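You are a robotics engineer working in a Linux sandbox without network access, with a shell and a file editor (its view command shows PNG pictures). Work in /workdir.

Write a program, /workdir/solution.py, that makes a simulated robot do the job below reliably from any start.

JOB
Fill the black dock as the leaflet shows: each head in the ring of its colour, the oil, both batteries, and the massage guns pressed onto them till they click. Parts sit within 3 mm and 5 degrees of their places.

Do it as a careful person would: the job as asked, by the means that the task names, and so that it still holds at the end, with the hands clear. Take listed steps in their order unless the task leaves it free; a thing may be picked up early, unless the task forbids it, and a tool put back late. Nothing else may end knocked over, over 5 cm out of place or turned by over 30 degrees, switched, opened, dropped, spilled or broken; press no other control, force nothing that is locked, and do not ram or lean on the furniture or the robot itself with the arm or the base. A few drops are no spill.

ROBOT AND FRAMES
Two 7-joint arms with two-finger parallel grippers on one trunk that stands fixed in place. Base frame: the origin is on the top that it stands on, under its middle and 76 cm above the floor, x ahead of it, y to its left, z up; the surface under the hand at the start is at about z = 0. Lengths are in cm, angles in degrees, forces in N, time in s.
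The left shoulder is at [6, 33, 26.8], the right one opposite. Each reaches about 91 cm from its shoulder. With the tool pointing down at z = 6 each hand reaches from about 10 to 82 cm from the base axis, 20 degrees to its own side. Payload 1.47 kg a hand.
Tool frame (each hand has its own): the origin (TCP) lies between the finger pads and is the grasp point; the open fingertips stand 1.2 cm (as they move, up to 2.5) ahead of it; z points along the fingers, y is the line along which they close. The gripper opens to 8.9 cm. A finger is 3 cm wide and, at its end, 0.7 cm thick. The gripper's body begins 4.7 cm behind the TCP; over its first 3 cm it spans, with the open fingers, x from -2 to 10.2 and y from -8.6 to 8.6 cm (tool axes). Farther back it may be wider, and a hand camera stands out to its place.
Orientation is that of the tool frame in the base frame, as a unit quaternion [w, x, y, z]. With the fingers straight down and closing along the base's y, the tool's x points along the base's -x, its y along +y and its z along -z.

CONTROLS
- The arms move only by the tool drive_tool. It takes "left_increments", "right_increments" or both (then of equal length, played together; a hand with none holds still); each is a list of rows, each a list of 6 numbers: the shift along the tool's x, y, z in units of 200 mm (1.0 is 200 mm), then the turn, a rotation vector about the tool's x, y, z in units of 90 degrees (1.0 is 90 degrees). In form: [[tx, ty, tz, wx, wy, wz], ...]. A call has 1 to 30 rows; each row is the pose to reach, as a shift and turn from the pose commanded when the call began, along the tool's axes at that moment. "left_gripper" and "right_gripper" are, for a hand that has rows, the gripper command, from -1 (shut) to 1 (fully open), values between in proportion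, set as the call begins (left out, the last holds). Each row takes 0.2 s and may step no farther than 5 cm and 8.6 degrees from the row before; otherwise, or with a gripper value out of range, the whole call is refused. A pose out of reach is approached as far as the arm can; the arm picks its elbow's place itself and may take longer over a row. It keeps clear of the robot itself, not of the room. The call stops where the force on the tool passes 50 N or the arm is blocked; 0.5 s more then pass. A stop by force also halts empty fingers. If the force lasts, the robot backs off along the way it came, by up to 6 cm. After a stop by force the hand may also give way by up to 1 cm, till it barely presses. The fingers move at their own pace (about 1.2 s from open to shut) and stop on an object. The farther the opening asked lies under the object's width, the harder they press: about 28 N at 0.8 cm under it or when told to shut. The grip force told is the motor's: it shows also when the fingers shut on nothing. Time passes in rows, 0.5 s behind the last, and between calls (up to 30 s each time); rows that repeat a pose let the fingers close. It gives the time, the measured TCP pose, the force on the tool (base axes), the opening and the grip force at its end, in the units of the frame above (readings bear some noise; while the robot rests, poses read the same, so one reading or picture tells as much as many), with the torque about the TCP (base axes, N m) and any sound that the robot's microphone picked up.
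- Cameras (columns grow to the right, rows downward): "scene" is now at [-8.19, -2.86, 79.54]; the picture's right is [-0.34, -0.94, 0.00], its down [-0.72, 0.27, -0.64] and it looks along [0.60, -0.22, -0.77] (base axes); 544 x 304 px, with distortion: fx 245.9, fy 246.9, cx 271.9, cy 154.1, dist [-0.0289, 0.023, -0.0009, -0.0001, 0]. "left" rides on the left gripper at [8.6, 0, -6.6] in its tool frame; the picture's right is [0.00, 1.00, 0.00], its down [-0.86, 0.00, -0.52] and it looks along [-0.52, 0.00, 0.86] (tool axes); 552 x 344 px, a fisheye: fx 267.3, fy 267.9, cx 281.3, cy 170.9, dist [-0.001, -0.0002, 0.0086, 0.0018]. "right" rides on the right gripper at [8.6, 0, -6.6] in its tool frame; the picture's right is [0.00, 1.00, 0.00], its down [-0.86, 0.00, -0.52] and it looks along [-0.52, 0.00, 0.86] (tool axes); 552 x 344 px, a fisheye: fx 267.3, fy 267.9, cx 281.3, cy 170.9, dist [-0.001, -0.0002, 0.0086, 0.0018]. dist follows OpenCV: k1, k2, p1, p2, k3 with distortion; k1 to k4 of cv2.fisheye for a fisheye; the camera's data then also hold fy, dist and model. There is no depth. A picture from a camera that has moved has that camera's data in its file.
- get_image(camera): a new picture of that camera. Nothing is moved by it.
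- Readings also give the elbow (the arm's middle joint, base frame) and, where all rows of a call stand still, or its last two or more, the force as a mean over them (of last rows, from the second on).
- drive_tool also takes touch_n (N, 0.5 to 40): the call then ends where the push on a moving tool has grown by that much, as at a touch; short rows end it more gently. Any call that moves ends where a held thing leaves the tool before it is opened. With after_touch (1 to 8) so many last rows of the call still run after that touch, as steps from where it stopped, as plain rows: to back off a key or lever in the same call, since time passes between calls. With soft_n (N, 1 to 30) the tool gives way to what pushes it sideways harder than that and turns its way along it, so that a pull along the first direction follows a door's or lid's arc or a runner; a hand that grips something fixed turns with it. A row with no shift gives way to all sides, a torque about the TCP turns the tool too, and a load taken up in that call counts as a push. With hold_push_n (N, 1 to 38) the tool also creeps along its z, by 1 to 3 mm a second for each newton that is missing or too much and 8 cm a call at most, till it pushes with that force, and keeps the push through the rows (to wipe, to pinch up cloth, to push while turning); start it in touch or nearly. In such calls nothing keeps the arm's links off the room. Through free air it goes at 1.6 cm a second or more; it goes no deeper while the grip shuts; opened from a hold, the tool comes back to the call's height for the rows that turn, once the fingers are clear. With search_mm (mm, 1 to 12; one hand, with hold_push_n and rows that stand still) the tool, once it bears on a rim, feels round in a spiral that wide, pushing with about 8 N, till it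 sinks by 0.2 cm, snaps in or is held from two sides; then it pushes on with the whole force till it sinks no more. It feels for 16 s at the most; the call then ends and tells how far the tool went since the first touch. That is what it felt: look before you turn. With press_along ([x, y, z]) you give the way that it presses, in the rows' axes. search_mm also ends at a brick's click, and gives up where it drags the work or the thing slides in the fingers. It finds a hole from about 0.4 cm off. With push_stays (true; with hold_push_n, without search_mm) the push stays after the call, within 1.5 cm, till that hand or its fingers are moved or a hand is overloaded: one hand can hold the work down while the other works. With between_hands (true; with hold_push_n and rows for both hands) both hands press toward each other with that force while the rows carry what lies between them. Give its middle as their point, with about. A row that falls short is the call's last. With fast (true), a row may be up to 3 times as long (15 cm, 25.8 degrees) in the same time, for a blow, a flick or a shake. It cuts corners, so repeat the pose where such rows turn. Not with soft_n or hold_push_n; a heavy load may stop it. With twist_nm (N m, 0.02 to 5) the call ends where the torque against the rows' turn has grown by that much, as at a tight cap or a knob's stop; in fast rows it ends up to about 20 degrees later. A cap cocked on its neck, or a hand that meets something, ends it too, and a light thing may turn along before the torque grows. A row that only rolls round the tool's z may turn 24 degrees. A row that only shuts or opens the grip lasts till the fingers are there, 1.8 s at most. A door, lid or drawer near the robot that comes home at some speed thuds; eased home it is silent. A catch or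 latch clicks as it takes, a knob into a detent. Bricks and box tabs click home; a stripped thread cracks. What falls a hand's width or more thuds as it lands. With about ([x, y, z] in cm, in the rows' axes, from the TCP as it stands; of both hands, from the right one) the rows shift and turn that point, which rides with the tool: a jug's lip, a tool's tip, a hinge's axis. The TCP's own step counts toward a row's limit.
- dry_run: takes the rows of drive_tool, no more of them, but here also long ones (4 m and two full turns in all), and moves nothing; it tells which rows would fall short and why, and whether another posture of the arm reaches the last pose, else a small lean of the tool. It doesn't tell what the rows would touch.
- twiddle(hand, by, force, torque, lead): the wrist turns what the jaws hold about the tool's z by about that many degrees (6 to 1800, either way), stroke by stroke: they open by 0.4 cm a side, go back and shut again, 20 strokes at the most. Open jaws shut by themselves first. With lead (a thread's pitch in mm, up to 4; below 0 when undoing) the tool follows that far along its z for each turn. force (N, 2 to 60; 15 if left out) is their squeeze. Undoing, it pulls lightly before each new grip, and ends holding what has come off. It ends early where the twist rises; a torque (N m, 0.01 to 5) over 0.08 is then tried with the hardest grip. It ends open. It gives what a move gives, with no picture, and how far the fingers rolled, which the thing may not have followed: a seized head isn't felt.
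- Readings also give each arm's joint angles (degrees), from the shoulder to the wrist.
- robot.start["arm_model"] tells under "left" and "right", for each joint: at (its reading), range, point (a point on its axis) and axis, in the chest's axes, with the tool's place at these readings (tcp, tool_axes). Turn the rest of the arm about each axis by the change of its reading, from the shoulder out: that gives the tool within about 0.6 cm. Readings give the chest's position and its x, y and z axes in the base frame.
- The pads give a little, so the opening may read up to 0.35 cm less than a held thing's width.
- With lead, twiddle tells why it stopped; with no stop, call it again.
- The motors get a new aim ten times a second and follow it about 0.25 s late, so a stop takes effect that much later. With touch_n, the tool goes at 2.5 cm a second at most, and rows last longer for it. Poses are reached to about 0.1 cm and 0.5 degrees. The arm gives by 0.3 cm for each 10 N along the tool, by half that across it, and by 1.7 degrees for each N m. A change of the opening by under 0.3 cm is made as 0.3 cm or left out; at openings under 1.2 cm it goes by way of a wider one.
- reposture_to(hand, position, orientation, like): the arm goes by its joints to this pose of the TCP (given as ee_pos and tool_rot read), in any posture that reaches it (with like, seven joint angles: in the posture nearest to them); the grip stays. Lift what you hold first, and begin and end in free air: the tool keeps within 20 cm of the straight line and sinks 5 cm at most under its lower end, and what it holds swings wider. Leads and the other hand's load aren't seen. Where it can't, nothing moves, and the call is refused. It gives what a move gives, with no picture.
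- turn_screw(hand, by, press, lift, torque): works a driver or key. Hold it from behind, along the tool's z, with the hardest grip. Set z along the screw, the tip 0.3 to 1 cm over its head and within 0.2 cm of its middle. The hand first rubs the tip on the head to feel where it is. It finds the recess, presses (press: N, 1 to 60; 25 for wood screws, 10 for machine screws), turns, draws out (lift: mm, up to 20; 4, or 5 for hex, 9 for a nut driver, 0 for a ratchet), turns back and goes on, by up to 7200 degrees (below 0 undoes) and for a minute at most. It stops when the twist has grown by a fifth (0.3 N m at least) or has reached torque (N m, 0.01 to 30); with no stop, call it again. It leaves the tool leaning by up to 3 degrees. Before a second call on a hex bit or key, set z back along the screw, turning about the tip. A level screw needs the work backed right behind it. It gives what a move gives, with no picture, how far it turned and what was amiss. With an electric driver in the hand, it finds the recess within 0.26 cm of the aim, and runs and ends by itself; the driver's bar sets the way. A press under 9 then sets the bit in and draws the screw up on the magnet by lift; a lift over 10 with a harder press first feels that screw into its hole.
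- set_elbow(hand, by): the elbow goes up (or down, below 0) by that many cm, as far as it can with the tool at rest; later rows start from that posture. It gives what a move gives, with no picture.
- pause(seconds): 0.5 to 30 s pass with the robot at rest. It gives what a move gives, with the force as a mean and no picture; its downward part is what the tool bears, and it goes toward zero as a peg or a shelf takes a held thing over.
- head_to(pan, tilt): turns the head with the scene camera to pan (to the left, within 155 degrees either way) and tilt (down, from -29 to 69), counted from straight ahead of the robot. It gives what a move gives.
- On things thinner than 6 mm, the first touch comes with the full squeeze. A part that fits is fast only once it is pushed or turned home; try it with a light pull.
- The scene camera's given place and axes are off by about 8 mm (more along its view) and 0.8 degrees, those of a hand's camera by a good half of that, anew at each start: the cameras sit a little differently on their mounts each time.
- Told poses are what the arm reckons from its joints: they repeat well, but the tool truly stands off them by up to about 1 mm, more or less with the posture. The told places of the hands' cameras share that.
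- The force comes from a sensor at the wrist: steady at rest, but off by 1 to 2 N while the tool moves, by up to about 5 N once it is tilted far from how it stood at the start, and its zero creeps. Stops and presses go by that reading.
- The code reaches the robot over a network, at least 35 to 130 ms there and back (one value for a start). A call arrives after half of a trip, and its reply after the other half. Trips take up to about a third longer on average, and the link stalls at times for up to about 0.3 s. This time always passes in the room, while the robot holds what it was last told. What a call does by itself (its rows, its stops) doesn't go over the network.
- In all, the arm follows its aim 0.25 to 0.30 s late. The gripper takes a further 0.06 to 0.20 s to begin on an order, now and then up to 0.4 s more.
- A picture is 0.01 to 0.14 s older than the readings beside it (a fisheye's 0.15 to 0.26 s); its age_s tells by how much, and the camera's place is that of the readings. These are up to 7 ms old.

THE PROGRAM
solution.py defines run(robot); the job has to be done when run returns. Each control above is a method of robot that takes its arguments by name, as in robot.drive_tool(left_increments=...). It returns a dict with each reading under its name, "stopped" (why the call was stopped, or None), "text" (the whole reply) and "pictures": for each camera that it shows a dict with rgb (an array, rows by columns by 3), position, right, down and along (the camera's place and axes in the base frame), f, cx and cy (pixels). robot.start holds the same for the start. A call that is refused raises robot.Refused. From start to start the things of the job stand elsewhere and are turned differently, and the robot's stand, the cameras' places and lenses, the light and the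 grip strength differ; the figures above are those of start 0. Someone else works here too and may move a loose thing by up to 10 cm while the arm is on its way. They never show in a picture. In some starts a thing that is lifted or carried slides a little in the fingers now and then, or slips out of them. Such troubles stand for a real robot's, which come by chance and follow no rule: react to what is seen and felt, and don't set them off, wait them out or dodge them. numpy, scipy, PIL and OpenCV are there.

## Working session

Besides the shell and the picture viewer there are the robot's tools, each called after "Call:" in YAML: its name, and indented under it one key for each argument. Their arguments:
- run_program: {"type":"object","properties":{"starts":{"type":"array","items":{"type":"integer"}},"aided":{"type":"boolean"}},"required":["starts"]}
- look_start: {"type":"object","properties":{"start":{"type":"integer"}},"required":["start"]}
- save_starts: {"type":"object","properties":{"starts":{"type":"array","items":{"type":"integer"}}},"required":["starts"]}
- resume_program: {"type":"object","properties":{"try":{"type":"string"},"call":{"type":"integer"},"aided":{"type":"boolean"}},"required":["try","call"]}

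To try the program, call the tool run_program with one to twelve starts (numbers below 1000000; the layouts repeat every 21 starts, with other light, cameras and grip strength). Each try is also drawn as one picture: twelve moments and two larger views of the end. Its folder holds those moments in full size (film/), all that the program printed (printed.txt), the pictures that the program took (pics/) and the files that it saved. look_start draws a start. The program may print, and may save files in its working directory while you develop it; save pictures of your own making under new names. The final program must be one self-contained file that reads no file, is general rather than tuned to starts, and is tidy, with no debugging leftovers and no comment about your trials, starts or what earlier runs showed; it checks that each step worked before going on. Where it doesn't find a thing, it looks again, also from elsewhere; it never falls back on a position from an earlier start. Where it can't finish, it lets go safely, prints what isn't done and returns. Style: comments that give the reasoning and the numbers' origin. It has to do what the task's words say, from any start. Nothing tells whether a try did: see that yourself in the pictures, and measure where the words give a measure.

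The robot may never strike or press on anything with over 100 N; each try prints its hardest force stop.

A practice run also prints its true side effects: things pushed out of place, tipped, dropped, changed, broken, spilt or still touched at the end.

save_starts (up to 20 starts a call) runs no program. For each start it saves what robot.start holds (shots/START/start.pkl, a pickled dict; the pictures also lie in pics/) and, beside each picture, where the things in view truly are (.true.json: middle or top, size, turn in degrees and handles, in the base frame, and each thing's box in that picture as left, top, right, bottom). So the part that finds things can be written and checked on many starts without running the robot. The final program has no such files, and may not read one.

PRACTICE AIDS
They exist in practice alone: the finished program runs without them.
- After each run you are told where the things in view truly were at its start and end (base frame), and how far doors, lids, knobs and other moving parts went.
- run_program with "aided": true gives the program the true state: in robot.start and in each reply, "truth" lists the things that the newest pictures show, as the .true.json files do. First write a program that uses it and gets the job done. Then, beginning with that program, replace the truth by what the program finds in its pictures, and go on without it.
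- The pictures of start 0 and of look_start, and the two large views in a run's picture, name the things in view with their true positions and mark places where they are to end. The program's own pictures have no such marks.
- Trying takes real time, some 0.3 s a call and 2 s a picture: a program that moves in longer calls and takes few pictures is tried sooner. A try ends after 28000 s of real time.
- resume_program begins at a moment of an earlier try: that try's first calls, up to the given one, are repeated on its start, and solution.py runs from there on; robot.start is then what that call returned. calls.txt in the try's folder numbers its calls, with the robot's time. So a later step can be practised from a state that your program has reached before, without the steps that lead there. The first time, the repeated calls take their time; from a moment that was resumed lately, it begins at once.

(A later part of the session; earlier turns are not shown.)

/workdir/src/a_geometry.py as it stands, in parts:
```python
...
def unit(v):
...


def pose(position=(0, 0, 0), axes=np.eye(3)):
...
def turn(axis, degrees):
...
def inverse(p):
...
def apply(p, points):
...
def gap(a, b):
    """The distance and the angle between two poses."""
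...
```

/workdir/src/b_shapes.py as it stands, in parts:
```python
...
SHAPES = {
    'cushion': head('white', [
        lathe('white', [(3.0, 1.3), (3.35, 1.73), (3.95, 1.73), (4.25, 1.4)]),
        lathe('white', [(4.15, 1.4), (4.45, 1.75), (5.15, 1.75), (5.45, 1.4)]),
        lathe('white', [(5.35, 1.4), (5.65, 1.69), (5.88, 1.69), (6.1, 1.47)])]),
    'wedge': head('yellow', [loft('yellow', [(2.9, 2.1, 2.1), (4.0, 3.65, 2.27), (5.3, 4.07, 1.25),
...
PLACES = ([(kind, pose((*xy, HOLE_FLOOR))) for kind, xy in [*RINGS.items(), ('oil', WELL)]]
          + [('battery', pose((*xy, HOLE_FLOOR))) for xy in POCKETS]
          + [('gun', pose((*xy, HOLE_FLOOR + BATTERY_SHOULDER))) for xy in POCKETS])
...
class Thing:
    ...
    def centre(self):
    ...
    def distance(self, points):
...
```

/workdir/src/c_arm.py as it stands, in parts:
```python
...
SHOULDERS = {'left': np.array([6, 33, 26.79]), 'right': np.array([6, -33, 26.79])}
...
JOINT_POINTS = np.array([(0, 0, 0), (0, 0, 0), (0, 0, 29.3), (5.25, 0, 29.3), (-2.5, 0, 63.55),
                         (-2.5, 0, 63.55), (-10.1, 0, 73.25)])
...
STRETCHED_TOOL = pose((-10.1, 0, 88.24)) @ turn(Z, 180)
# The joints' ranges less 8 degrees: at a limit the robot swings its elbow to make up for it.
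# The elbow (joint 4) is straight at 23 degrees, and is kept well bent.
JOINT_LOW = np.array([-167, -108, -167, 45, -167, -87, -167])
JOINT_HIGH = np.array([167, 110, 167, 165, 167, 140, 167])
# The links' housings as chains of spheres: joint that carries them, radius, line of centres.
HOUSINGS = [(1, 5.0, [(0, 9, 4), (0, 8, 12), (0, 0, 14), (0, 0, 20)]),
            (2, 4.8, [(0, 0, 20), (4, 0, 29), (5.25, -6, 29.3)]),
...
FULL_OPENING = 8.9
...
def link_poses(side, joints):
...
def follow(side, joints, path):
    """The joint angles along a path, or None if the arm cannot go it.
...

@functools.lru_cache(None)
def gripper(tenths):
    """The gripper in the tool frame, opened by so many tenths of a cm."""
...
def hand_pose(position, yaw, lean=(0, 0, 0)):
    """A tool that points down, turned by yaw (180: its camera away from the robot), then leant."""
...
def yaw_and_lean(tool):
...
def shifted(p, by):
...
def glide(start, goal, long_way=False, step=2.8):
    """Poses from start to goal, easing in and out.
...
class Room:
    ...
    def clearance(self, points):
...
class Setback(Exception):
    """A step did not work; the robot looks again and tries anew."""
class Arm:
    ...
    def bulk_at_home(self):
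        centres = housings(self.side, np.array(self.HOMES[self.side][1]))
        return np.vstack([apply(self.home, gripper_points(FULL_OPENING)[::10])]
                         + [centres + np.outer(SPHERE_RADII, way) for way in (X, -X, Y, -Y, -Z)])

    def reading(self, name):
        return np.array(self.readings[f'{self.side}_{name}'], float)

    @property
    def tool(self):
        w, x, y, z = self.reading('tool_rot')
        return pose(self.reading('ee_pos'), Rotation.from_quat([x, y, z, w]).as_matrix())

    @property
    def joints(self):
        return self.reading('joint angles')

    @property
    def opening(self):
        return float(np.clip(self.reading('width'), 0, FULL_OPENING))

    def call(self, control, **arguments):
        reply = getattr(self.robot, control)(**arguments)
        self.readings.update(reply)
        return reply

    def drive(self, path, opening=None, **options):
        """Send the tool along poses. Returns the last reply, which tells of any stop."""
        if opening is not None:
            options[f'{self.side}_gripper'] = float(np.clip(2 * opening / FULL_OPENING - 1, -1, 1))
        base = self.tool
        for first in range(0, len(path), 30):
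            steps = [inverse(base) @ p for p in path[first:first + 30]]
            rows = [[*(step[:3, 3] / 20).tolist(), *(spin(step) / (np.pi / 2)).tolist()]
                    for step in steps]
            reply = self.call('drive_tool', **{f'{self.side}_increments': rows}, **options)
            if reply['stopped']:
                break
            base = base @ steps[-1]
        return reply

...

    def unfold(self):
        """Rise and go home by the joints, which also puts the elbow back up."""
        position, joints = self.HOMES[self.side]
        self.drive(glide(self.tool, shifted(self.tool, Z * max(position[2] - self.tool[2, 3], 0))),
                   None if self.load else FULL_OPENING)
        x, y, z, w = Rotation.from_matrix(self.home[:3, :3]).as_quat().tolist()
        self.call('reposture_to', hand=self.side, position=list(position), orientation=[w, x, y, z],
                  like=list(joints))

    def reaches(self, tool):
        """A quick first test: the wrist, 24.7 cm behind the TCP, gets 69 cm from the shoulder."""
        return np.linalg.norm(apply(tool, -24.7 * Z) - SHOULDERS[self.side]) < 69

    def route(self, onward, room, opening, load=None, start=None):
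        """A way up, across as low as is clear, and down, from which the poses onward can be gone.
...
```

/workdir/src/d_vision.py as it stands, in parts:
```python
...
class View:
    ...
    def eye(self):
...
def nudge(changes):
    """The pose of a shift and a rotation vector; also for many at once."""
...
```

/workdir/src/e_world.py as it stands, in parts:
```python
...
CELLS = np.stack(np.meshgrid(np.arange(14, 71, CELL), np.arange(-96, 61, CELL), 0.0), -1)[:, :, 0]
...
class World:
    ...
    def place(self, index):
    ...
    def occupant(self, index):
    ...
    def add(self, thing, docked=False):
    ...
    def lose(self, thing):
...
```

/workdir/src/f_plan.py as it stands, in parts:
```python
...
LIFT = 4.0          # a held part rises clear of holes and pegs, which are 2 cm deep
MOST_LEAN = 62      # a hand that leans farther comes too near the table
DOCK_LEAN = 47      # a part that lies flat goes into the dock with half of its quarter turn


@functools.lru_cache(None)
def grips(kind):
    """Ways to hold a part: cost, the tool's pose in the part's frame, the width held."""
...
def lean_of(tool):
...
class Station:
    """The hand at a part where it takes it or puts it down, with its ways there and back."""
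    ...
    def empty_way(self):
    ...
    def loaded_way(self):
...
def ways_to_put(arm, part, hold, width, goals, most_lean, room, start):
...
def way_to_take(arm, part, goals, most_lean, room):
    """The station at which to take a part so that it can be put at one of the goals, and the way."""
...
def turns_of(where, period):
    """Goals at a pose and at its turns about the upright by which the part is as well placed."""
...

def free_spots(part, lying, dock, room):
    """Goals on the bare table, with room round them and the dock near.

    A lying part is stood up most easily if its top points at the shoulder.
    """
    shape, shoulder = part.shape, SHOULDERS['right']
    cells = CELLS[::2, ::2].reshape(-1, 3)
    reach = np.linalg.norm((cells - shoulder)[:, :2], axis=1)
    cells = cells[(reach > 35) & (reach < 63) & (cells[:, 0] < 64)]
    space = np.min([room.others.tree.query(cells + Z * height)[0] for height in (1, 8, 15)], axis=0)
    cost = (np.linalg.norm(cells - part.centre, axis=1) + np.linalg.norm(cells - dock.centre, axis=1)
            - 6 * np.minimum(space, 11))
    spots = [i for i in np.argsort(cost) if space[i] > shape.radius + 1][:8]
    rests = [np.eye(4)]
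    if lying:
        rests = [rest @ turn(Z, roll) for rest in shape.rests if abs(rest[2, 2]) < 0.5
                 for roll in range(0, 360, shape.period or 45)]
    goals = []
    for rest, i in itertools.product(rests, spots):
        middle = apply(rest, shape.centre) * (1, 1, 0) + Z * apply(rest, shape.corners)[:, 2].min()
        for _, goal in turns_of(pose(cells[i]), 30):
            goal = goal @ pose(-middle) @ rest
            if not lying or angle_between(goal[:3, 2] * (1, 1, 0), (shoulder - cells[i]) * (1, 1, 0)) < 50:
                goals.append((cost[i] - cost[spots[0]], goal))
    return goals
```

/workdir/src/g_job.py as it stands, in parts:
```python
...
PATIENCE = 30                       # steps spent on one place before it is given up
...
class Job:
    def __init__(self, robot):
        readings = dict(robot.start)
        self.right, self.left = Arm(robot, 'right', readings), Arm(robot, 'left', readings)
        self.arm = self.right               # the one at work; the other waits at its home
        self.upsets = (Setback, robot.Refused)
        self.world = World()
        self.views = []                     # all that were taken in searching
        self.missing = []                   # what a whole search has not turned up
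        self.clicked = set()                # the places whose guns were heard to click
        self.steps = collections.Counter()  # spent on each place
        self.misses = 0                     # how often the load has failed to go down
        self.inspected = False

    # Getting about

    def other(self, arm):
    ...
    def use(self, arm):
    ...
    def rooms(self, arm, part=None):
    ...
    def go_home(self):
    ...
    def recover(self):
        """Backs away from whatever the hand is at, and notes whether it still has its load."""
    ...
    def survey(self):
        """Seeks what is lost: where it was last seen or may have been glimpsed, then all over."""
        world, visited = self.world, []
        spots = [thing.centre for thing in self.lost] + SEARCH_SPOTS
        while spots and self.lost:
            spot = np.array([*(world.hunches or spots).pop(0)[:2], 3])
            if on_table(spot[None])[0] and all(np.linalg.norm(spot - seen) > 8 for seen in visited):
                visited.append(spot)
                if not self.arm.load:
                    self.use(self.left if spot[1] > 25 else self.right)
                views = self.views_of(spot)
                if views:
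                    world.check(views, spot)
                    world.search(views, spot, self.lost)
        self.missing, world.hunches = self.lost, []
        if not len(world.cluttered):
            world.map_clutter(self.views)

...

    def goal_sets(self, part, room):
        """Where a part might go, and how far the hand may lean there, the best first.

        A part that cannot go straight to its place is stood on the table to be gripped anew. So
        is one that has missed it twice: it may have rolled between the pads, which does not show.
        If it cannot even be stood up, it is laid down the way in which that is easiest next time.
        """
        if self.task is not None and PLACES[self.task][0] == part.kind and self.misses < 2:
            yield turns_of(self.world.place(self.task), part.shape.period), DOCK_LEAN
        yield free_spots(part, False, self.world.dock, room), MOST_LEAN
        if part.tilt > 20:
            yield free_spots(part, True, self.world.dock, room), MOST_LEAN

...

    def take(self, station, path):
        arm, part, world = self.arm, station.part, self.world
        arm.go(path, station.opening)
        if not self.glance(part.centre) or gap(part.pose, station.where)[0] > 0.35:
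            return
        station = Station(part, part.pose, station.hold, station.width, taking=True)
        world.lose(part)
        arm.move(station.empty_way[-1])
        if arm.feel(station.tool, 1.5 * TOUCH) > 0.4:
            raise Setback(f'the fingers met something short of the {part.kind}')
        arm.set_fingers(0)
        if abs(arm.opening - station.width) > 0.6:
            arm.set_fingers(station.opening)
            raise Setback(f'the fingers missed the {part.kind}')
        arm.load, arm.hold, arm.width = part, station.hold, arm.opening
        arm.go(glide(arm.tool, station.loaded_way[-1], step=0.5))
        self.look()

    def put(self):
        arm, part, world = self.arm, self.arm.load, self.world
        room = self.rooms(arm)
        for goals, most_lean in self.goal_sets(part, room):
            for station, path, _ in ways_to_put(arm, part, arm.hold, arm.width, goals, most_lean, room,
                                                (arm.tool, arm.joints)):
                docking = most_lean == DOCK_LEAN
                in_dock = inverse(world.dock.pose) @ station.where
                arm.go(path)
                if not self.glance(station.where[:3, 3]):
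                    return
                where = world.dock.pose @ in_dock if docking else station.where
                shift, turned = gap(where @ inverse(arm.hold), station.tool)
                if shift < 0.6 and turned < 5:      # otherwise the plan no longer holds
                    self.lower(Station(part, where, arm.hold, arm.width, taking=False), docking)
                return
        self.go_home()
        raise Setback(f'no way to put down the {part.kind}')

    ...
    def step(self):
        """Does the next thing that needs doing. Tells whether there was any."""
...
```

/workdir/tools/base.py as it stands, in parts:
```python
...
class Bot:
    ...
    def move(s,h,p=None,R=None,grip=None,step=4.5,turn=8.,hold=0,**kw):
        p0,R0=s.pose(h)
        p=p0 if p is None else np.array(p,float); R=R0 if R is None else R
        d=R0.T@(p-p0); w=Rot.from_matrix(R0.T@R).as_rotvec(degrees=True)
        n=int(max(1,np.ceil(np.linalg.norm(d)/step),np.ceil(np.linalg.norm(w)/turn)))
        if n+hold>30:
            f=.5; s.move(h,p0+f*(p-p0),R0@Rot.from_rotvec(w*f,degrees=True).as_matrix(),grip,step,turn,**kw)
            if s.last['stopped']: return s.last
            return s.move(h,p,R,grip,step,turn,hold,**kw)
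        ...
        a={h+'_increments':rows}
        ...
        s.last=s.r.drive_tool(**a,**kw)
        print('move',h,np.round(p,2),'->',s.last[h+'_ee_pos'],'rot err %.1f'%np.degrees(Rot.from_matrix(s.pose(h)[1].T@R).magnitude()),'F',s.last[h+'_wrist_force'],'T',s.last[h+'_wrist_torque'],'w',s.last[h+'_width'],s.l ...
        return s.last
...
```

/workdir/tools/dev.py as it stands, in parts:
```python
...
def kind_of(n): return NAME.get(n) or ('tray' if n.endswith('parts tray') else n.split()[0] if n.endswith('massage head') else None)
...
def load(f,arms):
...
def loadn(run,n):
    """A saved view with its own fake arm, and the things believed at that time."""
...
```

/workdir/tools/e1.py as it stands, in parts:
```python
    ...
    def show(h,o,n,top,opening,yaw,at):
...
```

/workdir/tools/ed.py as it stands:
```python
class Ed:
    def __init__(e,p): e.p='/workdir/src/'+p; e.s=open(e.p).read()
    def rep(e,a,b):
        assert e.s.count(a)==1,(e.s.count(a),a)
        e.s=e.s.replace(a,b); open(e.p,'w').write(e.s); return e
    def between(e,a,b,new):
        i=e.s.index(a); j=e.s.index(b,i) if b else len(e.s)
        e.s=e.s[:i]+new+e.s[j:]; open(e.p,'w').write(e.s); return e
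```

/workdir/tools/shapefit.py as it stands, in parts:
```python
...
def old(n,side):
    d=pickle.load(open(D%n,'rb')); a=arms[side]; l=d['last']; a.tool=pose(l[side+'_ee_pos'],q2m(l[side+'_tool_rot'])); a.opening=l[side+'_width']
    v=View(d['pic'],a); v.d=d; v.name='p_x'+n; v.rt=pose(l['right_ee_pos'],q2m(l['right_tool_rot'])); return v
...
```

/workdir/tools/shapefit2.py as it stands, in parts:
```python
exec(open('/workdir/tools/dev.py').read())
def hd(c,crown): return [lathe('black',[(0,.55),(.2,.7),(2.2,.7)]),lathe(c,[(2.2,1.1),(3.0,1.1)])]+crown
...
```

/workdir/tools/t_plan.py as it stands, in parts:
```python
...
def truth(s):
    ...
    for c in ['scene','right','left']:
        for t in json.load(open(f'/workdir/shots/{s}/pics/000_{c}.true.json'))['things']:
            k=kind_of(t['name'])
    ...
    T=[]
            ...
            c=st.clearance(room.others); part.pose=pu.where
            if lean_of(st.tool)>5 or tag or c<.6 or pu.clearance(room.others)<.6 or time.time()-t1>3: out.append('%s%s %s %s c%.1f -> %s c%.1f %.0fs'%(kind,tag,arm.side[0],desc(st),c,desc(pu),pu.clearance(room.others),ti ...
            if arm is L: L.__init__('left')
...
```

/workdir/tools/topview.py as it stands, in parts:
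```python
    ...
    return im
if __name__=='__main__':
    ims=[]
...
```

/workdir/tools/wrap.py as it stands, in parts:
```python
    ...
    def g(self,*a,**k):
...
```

View /workdir/v/a.png

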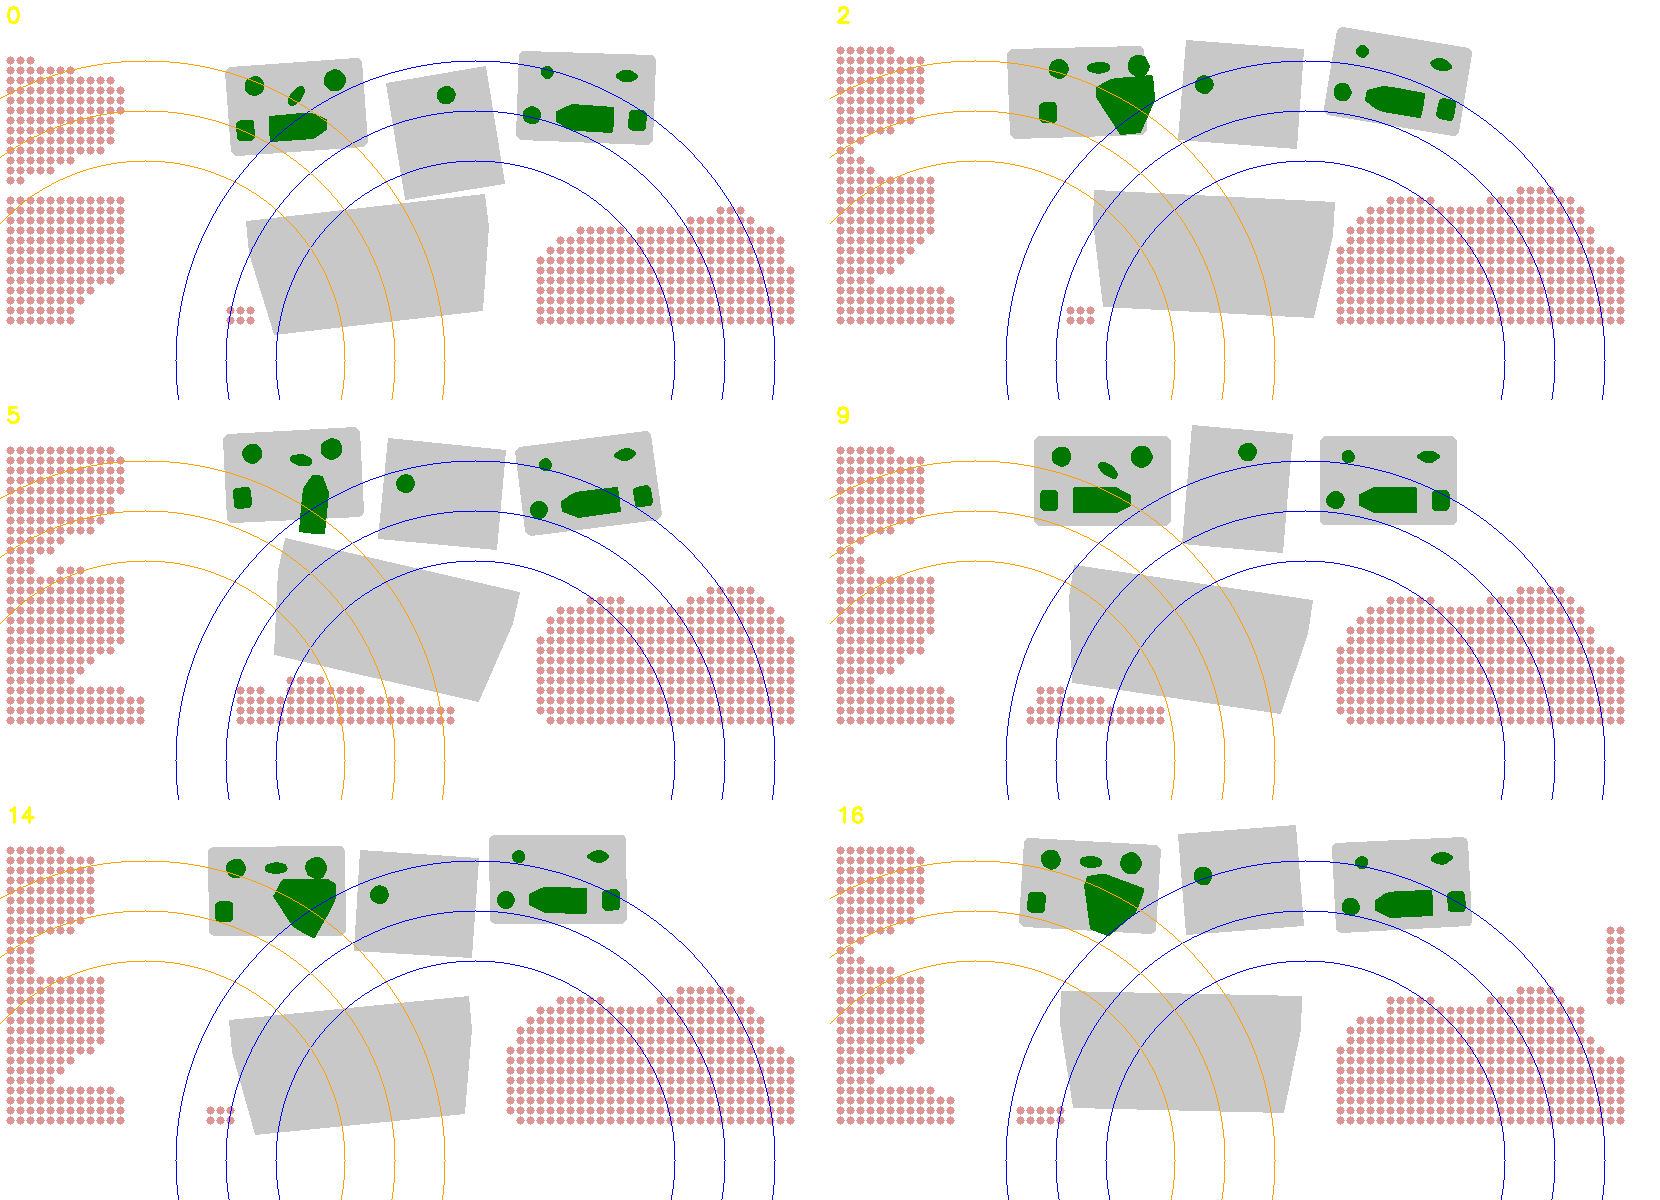

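```bash
cd /workdir; cp -r src /tmp/src_016; python - <<'E'
exec(open('/workdir/tools/ed.py').read())
e=Ed('c_arm.py')
e.between("# The joints' ranges less 8 degrees","# The links' housings",'''# The joints' ranges less 8 degrees: at a limit the robot swings its elbow to make up for it.
# It does so too where the wrist (joint 6) is straight, so that is kept bent. So is the elbow
# (joint 4, straight at 23 degrees), which is also kept up (joint 3).
JOINT_LOW = np.array([-167, -108, -70, 45, -130, 10, -167])
JOINT_HIGH = np.array([167, 110, 70, 165, 130, 140, 167])
''')
e.between("    def unfold(self):","    def reaches(self, tool):",'''    def unfold(self):
        """Rise and go home by the joints, which also puts the elbow back up."""
        position, joints = self.HOMES[self.side]
        x, y, z, w = Rotation.from_matrix(self.home[:3, :3]).as_quat().tolist()
        with contextlib.suppress(self.robot.Refused):
            self.drive(glide(self.tool, shifted(self.tool, Z * max(position[2] - self.tool[2, 3], 0))),
                       None if self.load else FULL_OPENING)
            self.call('reposture_to', hand=self.side, position=list(position),
                      orientation=[w, x, y, z], like=list(joints))

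''')
e=Ed('f_plan.py')
e.between("MOST_LEAN = 62","@functools.lru_cache(None)\ndef grips",'''MOST_LEAN = 62      # a hand that leans farther comes too near the table
# A lying gun is taken from above and so goes onto its battery with the hand level.
DOCK_LEANS = {'standing': 47, 'lying': 100}


''')
e.between("def free_spots(",None,'''def free_spots(side, part, lying, dock, room):
    """Goals on the bare table within an arm's easy reach, with room round them and the dock near.

    A lying part is stood up most easily if it lies across the arm's direction.
    """
    shape, shoulder = part.shape, SHOULDERS[side]
    cells = CELLS[::2, ::2].reshape(-1, 3)
    reach = np.linalg.norm((cells - shoulder)[:, :2], axis=1)
    cells = cells[(reach > 38) & (reach < 62) & (abs(cells[:, 1] - shoulder[1]) < 45) & (cells[:, 0] < 64)]
    space = np.min([room.others.tree.query(cells + Z * height)[0] for height in (1, 8, 15)], axis=0)
    cost = ((np.linalg.norm(cells - part.centre, axis=1) + np.linalg.norm(cells - dock.centre, axis=1)) / 2
            - 6 * np.minimum(space, 11))
    spots = [i for i in np.argsort(cost) if space[i] > 4][:8]
    rests = [np.eye(4)]
    if lying:
        rests = [rest @ turn(Z, roll) for rest in shape.rests if abs(rest[2, 2]) < 0.5
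                 for roll in range(0, 360, shape.period or 45)]
    goals = []
    for rest, i in itertools.product(rests, spots):
        middle = apply(rest, shape.centre) * (1, 1, 0) + Z * apply(rest, shape.corners)[:, 2].min()
        for _, goal in turns_of(pose(cells[i]), 30):
            goal = goal @ pose(-middle) @ rest
            shift, turned = gap(goal, part.pose)
            if (shift > 5 or turned > 45) and abs(goal[:2, 2] @ unit((cells[i] - shoulder)[:2])) < 0.4:
                goals.append((cost[i] - cost[spots[0]], goal))
    return goals
''')
e=Ed('g_job.py')
e.between("    def goal_sets(","    def take(self",'''    def goals(self, arm, part, how, room):
        """The poses to which a part may go in that way, and how far the hand may lean there."""
        if how != 'dock':
            return free_spots(arm.side, part, how == 'lay', self.world.dock, room), MOST_LEAN
        return ([goal for index in self.open_places if PLACES[index][0] == part.kind
                 and not self.world.occupant(index)
                 for goal in turns_of(self.world.place(index), part.shape.period)],
                DOCK_LEANS['lying' if self.taken_at_tilt > 20 else 'standing'])

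    def ways(self, part):
        """What might be done with a part, the best first.

        A part that cannot go straight to its place is stood on the table to be gripped anew. So
        is one that has missed it twice: it may have rolled between the pads, which does not show.
        If it cannot even be stood up, it is laid down the way in which that is easiest next time.
        """
        wanted = self.task is not None and PLACES[self.task][0] == part.kind and self.misses < 2
        return ['dock'] * wanted + ['stand'] + ['lay'] * bool(self.taken_at_tilt > 20)

    def fetch(self, kind):
        """Takes a part of that kind or, if none can be got at, the neighbour that hems it in."""
        loose, self.misses = self.world.loose_parts, 0
        # Of two like parts a lying one goes first, while it still has the choice of places.
        parts = sorted((part for part in loose if part.kind == kind),
                       key=lambda part: abs(part.centre[1] - SHOULDERS['right'][1]) - 10 * part.tilt)
        gaps = {other: parts[0].distance(other.points).min() for other in loose if other is not parts[0]}
        for part in parts + sorted((other for other in gaps if gaps[other] < 8), key=gaps.get):
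            self.taken_at_tilt = part.tilt
            for how, arm in itertools.product(self.ways(part), (self.right, self.left)):
                room = self.rooms(arm, part)
                plan = way_to_take(arm, part, *self.goals(arm, part, how, room), room)
                if plan:
                    return self.take(*plan) if arm is self.arm else self.use(arm)
        self.go_home()
        self.world.lose(parts[0])
        raise Setback(f'no way to take the {kind}')

''')
e.between("        for goals, most_lean in self.goal_sets(part, room):\n            for station","                in_dock = ",'''        for how in self.ways(part):
            for station, path, _ in ways_to_put(arm, part, arm.hold, arm.width,
                                                *self.goals(arm, part, how, room), room, (arm.tool, arm.joints)):
                docking = how == 'dock'
''')
e.between("    @property\n    def task(self):","    def goals(",'''    @property
    def open_places(self):
        """Those still to be worked on. A gun needs its battery, which comes two places earlier."""
        undone = self.undone
        return [index for index in undone if self.steps[index] < PATIENCE
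                and not (PLACES[index][0] == 'gun' and index - 2 in undone)]

    @property
    def task(self):
        return next(iter(self.open_places), None)

''')
e.rep("        self.inspected = False\n\n    # Getting","        self.taken_at_tilt = 0              # how the load stood or lay when it was taken\n        self.inspected = False\n\n    # Getting")
E
cat > tools/sim.py <<'E'
exec(open('/workdir/tools/dev.py').read())
import json
def truth(s):
    seen={}
    for c in ['scene','right','left']:
        for t in json.load(open(f'/workdir/shots/{s}/pics/000_{c}.true.json'))['things']:
            k=kind_of(t['name'])
            if k: seen[k,tuple(t['centre'])]=t
    T=[]
    for (k,_),t in seen.items():
        sh=SHAPES[k]
        if t.get('tilt'):
            if s in(2,14,16): p=[u.pose for u in loadn('016_start%d'%s,16).things if u.kind=='gun' and u.tilt>20][0]
            else: p=pose(t['centre'])@turn(Z,t['yaw'])@turn(Y,t['tilt'])@pose(-sh.centre)@np.eye(4); p=p@turn(Z,0)
        else: p=pose(t['centre'])@turn(Z,t['yaw'])@pose(-sh.centre*[1,1,0]-[0,0,t['size'][2]/2])
        if k=='tray': p[2,3]=0
        T.append(Thing(k,p))
    return T
CLUT=pickle.load(open('/workdir/runs/016_start14/p_016.pkl','rb'))['cluttered']
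def ik(side,q,goal):
    lo,hi=JOINT_LOW.copy(),JOINT_HIGH.copy(); JOINT_LOW[:]=-999; JOINT_HIGH[:]=999
    r=follow(side,q,goal); JOINT_LOW[:]=lo; JOINT_HIGH[:]=hi; return r
class Robot:
    class Refused(Exception): pass
    def __init__(s):
        s.q={}; s.t={}; s.w={}; s.n=0
        for side in SHOULDERS: s.reposture_to(side); s.w[side]=8.9
        s.start=s.r()
    def r(s):
        d=dict(stopped=None,time=0); s.n+=1
        for k in s.q:
            x,y,z,w=Rotation.from_matrix(s.t[k][:3,:3]).as_quat()
            d.update({k+'_tool_rot':[w,x,y,z],k+'_ee_pos':s.t[k][:3,3],k+'_joint angles':s.q[k],k+'_width':s.w.get(k,0),k+'_wrist_force':[0,0,0]})
        return d
    def reposture_to(s,hand,**k):
        q=np.array(Arm.HOMES[hand][1],float); s.t[hand]=hand_pose(Arm.HOMES[hand][0],180); s.q[hand]=ik(hand,q,glide(link_poses(hand,q)[-1]@STRETCHED_TOOL,s.t[hand]))[-1]; return s.r()
    def pause(s,**k): return s.r()
    def set_elbow(s,hand,by):
        el=lambda q:apply(link_poses(hand,q)[3],JOINT_POINTS[3])[2]
        for _ in range(30):
            best=s.q[hand]
            for d in(-3,3):
                q=ik(hand,s.q[hand]+np.eye(7)[2]*d,[s.t[hand]])
                if q and el(q[0])>el(best)+.03: best=q[0]
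            if best is s.q[hand]: break
            s.q[hand]=best
        return s.r()
    def drive_tool(s,**k):
        side='left' if 'left_increments' in k else 'right'; rows=np.array(k[side+'_increments'])*([20]*3+[np.pi/2]*3)
        path=list(s.t[side]@nudge(rows))
        for a,b in zip([s.t[side]]+path,path):
            if gap(a,b)[0]>5 or gap(a,b)[1]>8.6: raise s.Refused('row too long %s'%(gap(a,b),))
        for p in path:
            q=ik(side,s.q[side],[p])
            if q: s.q[side],s.t[side]=q[0],p
        if side+'_gripper' in k: s.w[side]=max((k[side+'_gripper']+1)/2*8.9,s.between)
        return s.r()
    between=0
def desc(t): return '(%.0f,%.0f) y%.0f l%.0f%s'%(*t[:2,3],yaw_and_lean(t)[0],lean_of(t),'^' if t[2,0]>.1 else 'v' if t[2,0]<-.1 else '')
class SimJob(Job):
    def __init__(s,T):
        s.robot=Robot(); Job.__init__(s,s.robot); w=s.world; w.everything=list(T); w.things=list(T); w.cluttered=CLUT; s.trace=[]
        w.dock=[t for t in T if t.kind=='dock'][0]; w.leaflet=[t for t in T if t.kind=='leaflet'][0]; s.right.calibrated=s.left.calibrated=True
    def look(s):
        if s.arm.load: s.arm.load.pose=s.arm.tool@s.arm.hold
    def glance(s,t): s.look(); return True
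    def survey(s):
        for t in s.lost: s.world.add(t)
    def inspect(s): s.inspected=True
    def press(s,i): s.clicked.add(i)
    def take(s,st,path):
        s.robot.between=st.width; s.trace.append('%s %s %s c%.1f'%(st.part.kind,s.arm.side[0],desc(st.tool),st.clearance(s.rooms(s.arm,st.part).others))); Job.take(s,st,path)
    def lower(s,st,docking):
        s.trace[-1]+=' -> %s%s c%.1f q%s'%('DOCK' if docking else 'stand' if st.where[2,2]>.9 else 'lay',desc(st.tool),st.clearance(s.rooms(s.arm).others),s.arm.joints[[2,4,5]].round()); Job.lower(s,st,docking); s.robot.between=0
    def go(s,until=None,most=3):
        bad=0
        while s.task is not None and (until is None or s.task==until) and bad<most:
            try: s.step()
            except s.upsets as u: s.trace.append('!! %s'%u); bad+=1; s.recover()
if __name__=='__main__':
  for s in map(int,sys.argv[1:]):
    j=SimJob(truth(s)); t0=time.time(); j.go()
    print(s,'%.0fs'%(time.time()-t0),'undone',j.undone,*[t for t in j.trace if ' l0 c' not in t or 'DOCK' not in t or ' l (' in t if not(t.count('l15')==2 and 'DOCK' in t)],sep='\n    ',flush=True)
E
python - <<'E'
exec(open('/workdir/tools/sim.py').read().split("if __name__")[0])
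for s in (2,14,16,6,13):
    T=truth(s); g=[t for t in T if t.kind=='gun' and t.tilt>20][0]; print(s,len(T),g.pose[:3].round(2).tolist())
E
```

```text
2 15 [[0.02, 0.08, 1.0, 51.38], [-0.01, -1.0, 0.08, 1.87], [1.0, -0.02, -0.02, 3.04]]
14 15 [[-0.01, -0.87, -0.49, 60.43], [0.06, 0.49, -0.87, 6.19], [1.0, -0.04, 0.05, 2.25]]
16 14 [[0.03, -0.35, 0.94, 51.59], [-0.01, -0.94, -0.35, 7.95], [1.0, -0.0, -0.03, 3.21]]
6 15 [[-0.03, 0.5, 0.87, 51.13], [0.02, 0.87, -0.5, 7.27], [-1.0, 0.0, -0.03, 3.19]]
13 15 [[-0.03, 0.44, 0.9, 47.72], [0.02, 0.9, -0.44, 1.64], [-1.0, 0.0, -0.03, 3.19]]
```

```bash
cd /workdir; python - <<'E'
s=open('tools/sim.py').read()
s=s.replace("@pose(-sh.centre)@np.eye(4); p=p@turn(Z,0)","@turn(Z,180)@pose(-sh.centre)")
s=s.replace("    return T\nCLUT","    if s==16: T=loadn('016_start16',12).things\n    return T\nCLUT")
open('tools/sim.py','w').write(s)
E
export OMP_NUM_THREADS=1; (timeout 550 python tools/sim.py 2 14 6 > /tmp/o1 2>&1 &) ; timeout 550 python tools/sim.py 16 13 0 > /tmp/o2 2>&1; sleep 5; cat /tmp/o1 /tmp/o2
```

```text
2
    26s
    undone
    []
    gun r (55,2) y5 l2 c0.6 -> lay(46,-42) y90 l0 c1.8 q[-19.   2.  37.]
    gun r (46,-42) y90 l45^ c1.4 -> DOCK(54,-11) y-94 l45v c0.6 q[ 15. -39.  98.]
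14
    31s
    undone
    []
    bullet r (67,-42) y-0 l0 c1.3
    !! no way to put down the bullet -> stand(46,-40) y180 l0 c1.2 q[ 6. -0. 38.]
    gun r (59,4) y-119 l12^ c0.1 -> lay(40,6) y-60 l15^ c1.9 q[42. -2. 38.]
    gun r (41,5) y-60 l45^ c1.4 -> DOCK(52,-12) y-94 l45v c0.6 q[ -4. -29.  92.]
6
    16s
    undone
    []
    flat r (63,18) y173 l30^ c1.5 -> DOCK(63,-20) y150 l30^ c0.6 q[-23. -35.  23.]
    gun r (54,5) y150 l32v c0.1 -> DOCK(50,-11) y90 l60^ c0.6 q[-10. -34. 100.]
16
    24s
    undone
    []
    flat r (65,18) y-164 l30^ c1.5 -> DOCK(69,-19) y155 l30^ c0.6 q[-22. -24.  23.]
    gun r (55,7) y160 l2 c0.5 -> lay(44,5) y150 l0 c1.7 q[ 5. -2. 45.]
    gun r (45,4) y150 l30v c1.1 -> DOCK(55,-12) y95 l60^ c0.6 q[-18. -34.  96.]
13
    30s
    undone
    []
    wedge r (62,-65) y1 l0 c2.5
    gun r (51,-1) y154 l32v c0.3 -> DOCK(51,-16) y86 l60^ c0.6 q[-17. -31.  96.]
0
    17s
    undone
    []
    gun r (53,3) y94 l0 c1.6 -> stand(42,-8) y90 l0 c2.9 q[11. -0. 47.]
```

```bash
cd /workdir; cat > /tmp/a.py <<'E'
exec(open('/workdir/tools/sim.py').read().split("if __name__")[0])
for s in (2,14,16):
    j=SimJob(truth(s)); w=j.world
    for i,(k,_) in enumerate(PLACES[:9]):
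        p=[t for t in w.loose_parts if t.kind==k][0]; p.pose=w.place(i); w.dock.riders.append(p)
    g=[t for t in w.things if t.kind=='gun' and t.tilt>20][0]
    print('==',s)
    for arm in (j.right,j.left):
      room=j.rooms(arm,g)
      for cost,grip,width in grips('gun'):
        tool=g.pose@grip
        if width>4 or cost>12 or lean_of(tool)>50: continue
        st=Station(g,g.pose,inverse(grip),width,True); c=st.clearance(room.others); 
        r=arm.reaches(tool) and arm.route(st.empty_way[::-1]+st.loaded_way,room.whole,st.opening)
        out='%s pad%d %s c%.2f %s |'%(arm.side[0],cost,desc(tool),c,'ok' if r else 'far' if not arm.reaches(tool) else 'noroute')
        if c>0:
          for i in (9,10):
            p=Station(g,w.place(i),st.hold,width,False); r2=r and arm.reaches(p.tool) and arm.route(p.loaded_way[::-1]+p.empty_way,room.others,width,p.load,(st.loaded_way[-1],r[1]))
            out+=' %s c%.2f %s;'%(desc(p.tool),p.clearance(room.others),r2[1].round() if r2 else 'far' if not arm.reaches(p.tool) else '-')
          if cost==0: print(out)
E
OMP_NUM_THREADS=1 python /tmp/a.py
```

```text
== 2
r pad0 (55,2) y-175 l16v c0.04 noroute | (54,-11) y86 l75^ c0.60 -; (53,-26) y86 l75^ c0.00 -;
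r pad0 (55,2) y-175 l2 c0.09 ok | (54,-11) y86 l90^ c0.69 far; (53,-26) y86 l90^ c0.00 -;
r pad0 (54,2) y-176 l14^ c0.28 ok | (54,-11) y86 l105^ c0.00 far; (53,-26) y86 l105^ c0.00 -;
r pad0 (54,2) y-176 l29^ c0.33 ok | (54,-11) y86 l120^ c0.00 far; (53,-26) y86 l120^ c0.00 -;
r pad0 (54,2) y-176 l44^ c0.18 noroute | (54,-12) y86 l135^ c0.00 far; (53,-27) y86 l135^ c0.00 -;
r pad0 (54,2) y4 l44v c0.27 ok | (54,-12) y-94 l135v c0.00 far; (53,-27) y-94 l135v c0.00 -;
r pad0 (54,2) y4 l29v c0.26 ok | (54,-11) y-94 l120v c0.00 far; (53,-26) y-94 l120v c0.00 -;
r pad0 (54,2) y4 l14v c0.29 ok | (54,-11) y-94 l105v c0.00 far; (53,-26) y-94 l105v c0.00 -;
r pad0 (55,2) y5 l2 c0.13 ok | (54,-11) y-94 l90v c0.00 far; (53,-26) y-94 l90v c0.00 -;
r pad0 (55,2) y5 l16^ c0.00 noroute | (54,-11) y-94 l75v c0.19 -; (53,-26) y-94 l75v c0.00 -;
l pad0 (55,2) y-175 l16v c0.04 noroute | (54,-11) y86 l75^ c0.60 -; (53,-26) y86 l75^ c0.00 -;
l pad0 (55,2) y-175 l2 c0.09 ok | (54,-11) y86 l90^ c0.69 -; (53,-26) y86 l90^ c0.00 -;
l pad0 (54,2) y-176 l14^ c0.28 ok | (54,-11) y86 l105^ c0.00 -; (53,-26) y86 l105^ c0.00 -;
l pad0 (54,2) y-176 l29^ c0.33 ok | (54,-11) y86 l120^ c0.00 -; (53,-26) y86 l120^ c0.00 -;
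l pad0 (54,2) y-176 l44^ c0.18 noroute | (54,-12) y86 l135^ c0.00 -; (53,-27) y86 l135^ c0.00 far;
l pad0 (54,2) y4 l44v c0.27 ok | (54,-12) y-94 l135v c0.00 -; (53,-27) y-94 l135v c0.00 far;
l pad0 (54,2) y4 l29v c0.26 ok | (54,-11) y-94 l120v c0.00 -; (53,-26) y-94 l120v c0.00 -;
l pad0 (54,2) y4 l14v c0.29 ok | (54,-11) y-94 l105v c0.00 -; (53,-26) y-94 l105v c0.00 -;
l pad0 (55,2) y5 l2 c0.13 ok | (54,-11) y-94 l90v c0.00 [ -5.  50.  23. 105.  88.  71.  27.]; (53,-26) y-94 l90v c0.00 -;
l pad0 (55,2) y5 l16^ c0.00 noroute | (54,-11) y-94 l75v c0.19 -; (53,-26) y-94 l75v c0.00 -;
== 14
== 16
r pad0 (55,7) y160 l13^ c0.01 ok | (55,-12) y95 l105^ c0.00 far; (57,-27) y95 l105^ c0.00 -;
r pad0 (54,7) y160 l28^ c0.00 ok | (55,-12) y95 l120^ c0.00 far; (57,-27) y95 l120^ c0.00 -;
r pad0 (54,7) y-20 l28v c0.03 ok | (55,-12) y-85 l120v c0.00 far; (57,-27) y-85 l120v c0.00 -;
r pad0 (55,7) y-20 l13v c0.06 ok | (55,-12) y-85 l105v c0.00 far; (57,-27) y-85 l105v c0.00 -;
l pad0 (55,7) y160 l13^ c0.01 ok | (55,-12) y95 l105^ c0.00 -; (57,-27) y95 l105^ c0.00 -;
l pad0 (54,7) y160 l28^ c0.00 noroute | (55,-12) y95 l120^ c0.00 -; (57,-27) y95 l120^ c0.00 far;
l pad0 (54,7) y-20 l28v c0.03 noroute | (55,-12) y-85 l120v c0.00 -; (57,-27) y-85 l120v c0.00 far;
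l pad0 (55,7) y-20 l13v c0.06 noroute | (55,-12) y-85 l105v c0.00 -; (57,-27) y-85 l105v c0.00 -;
```

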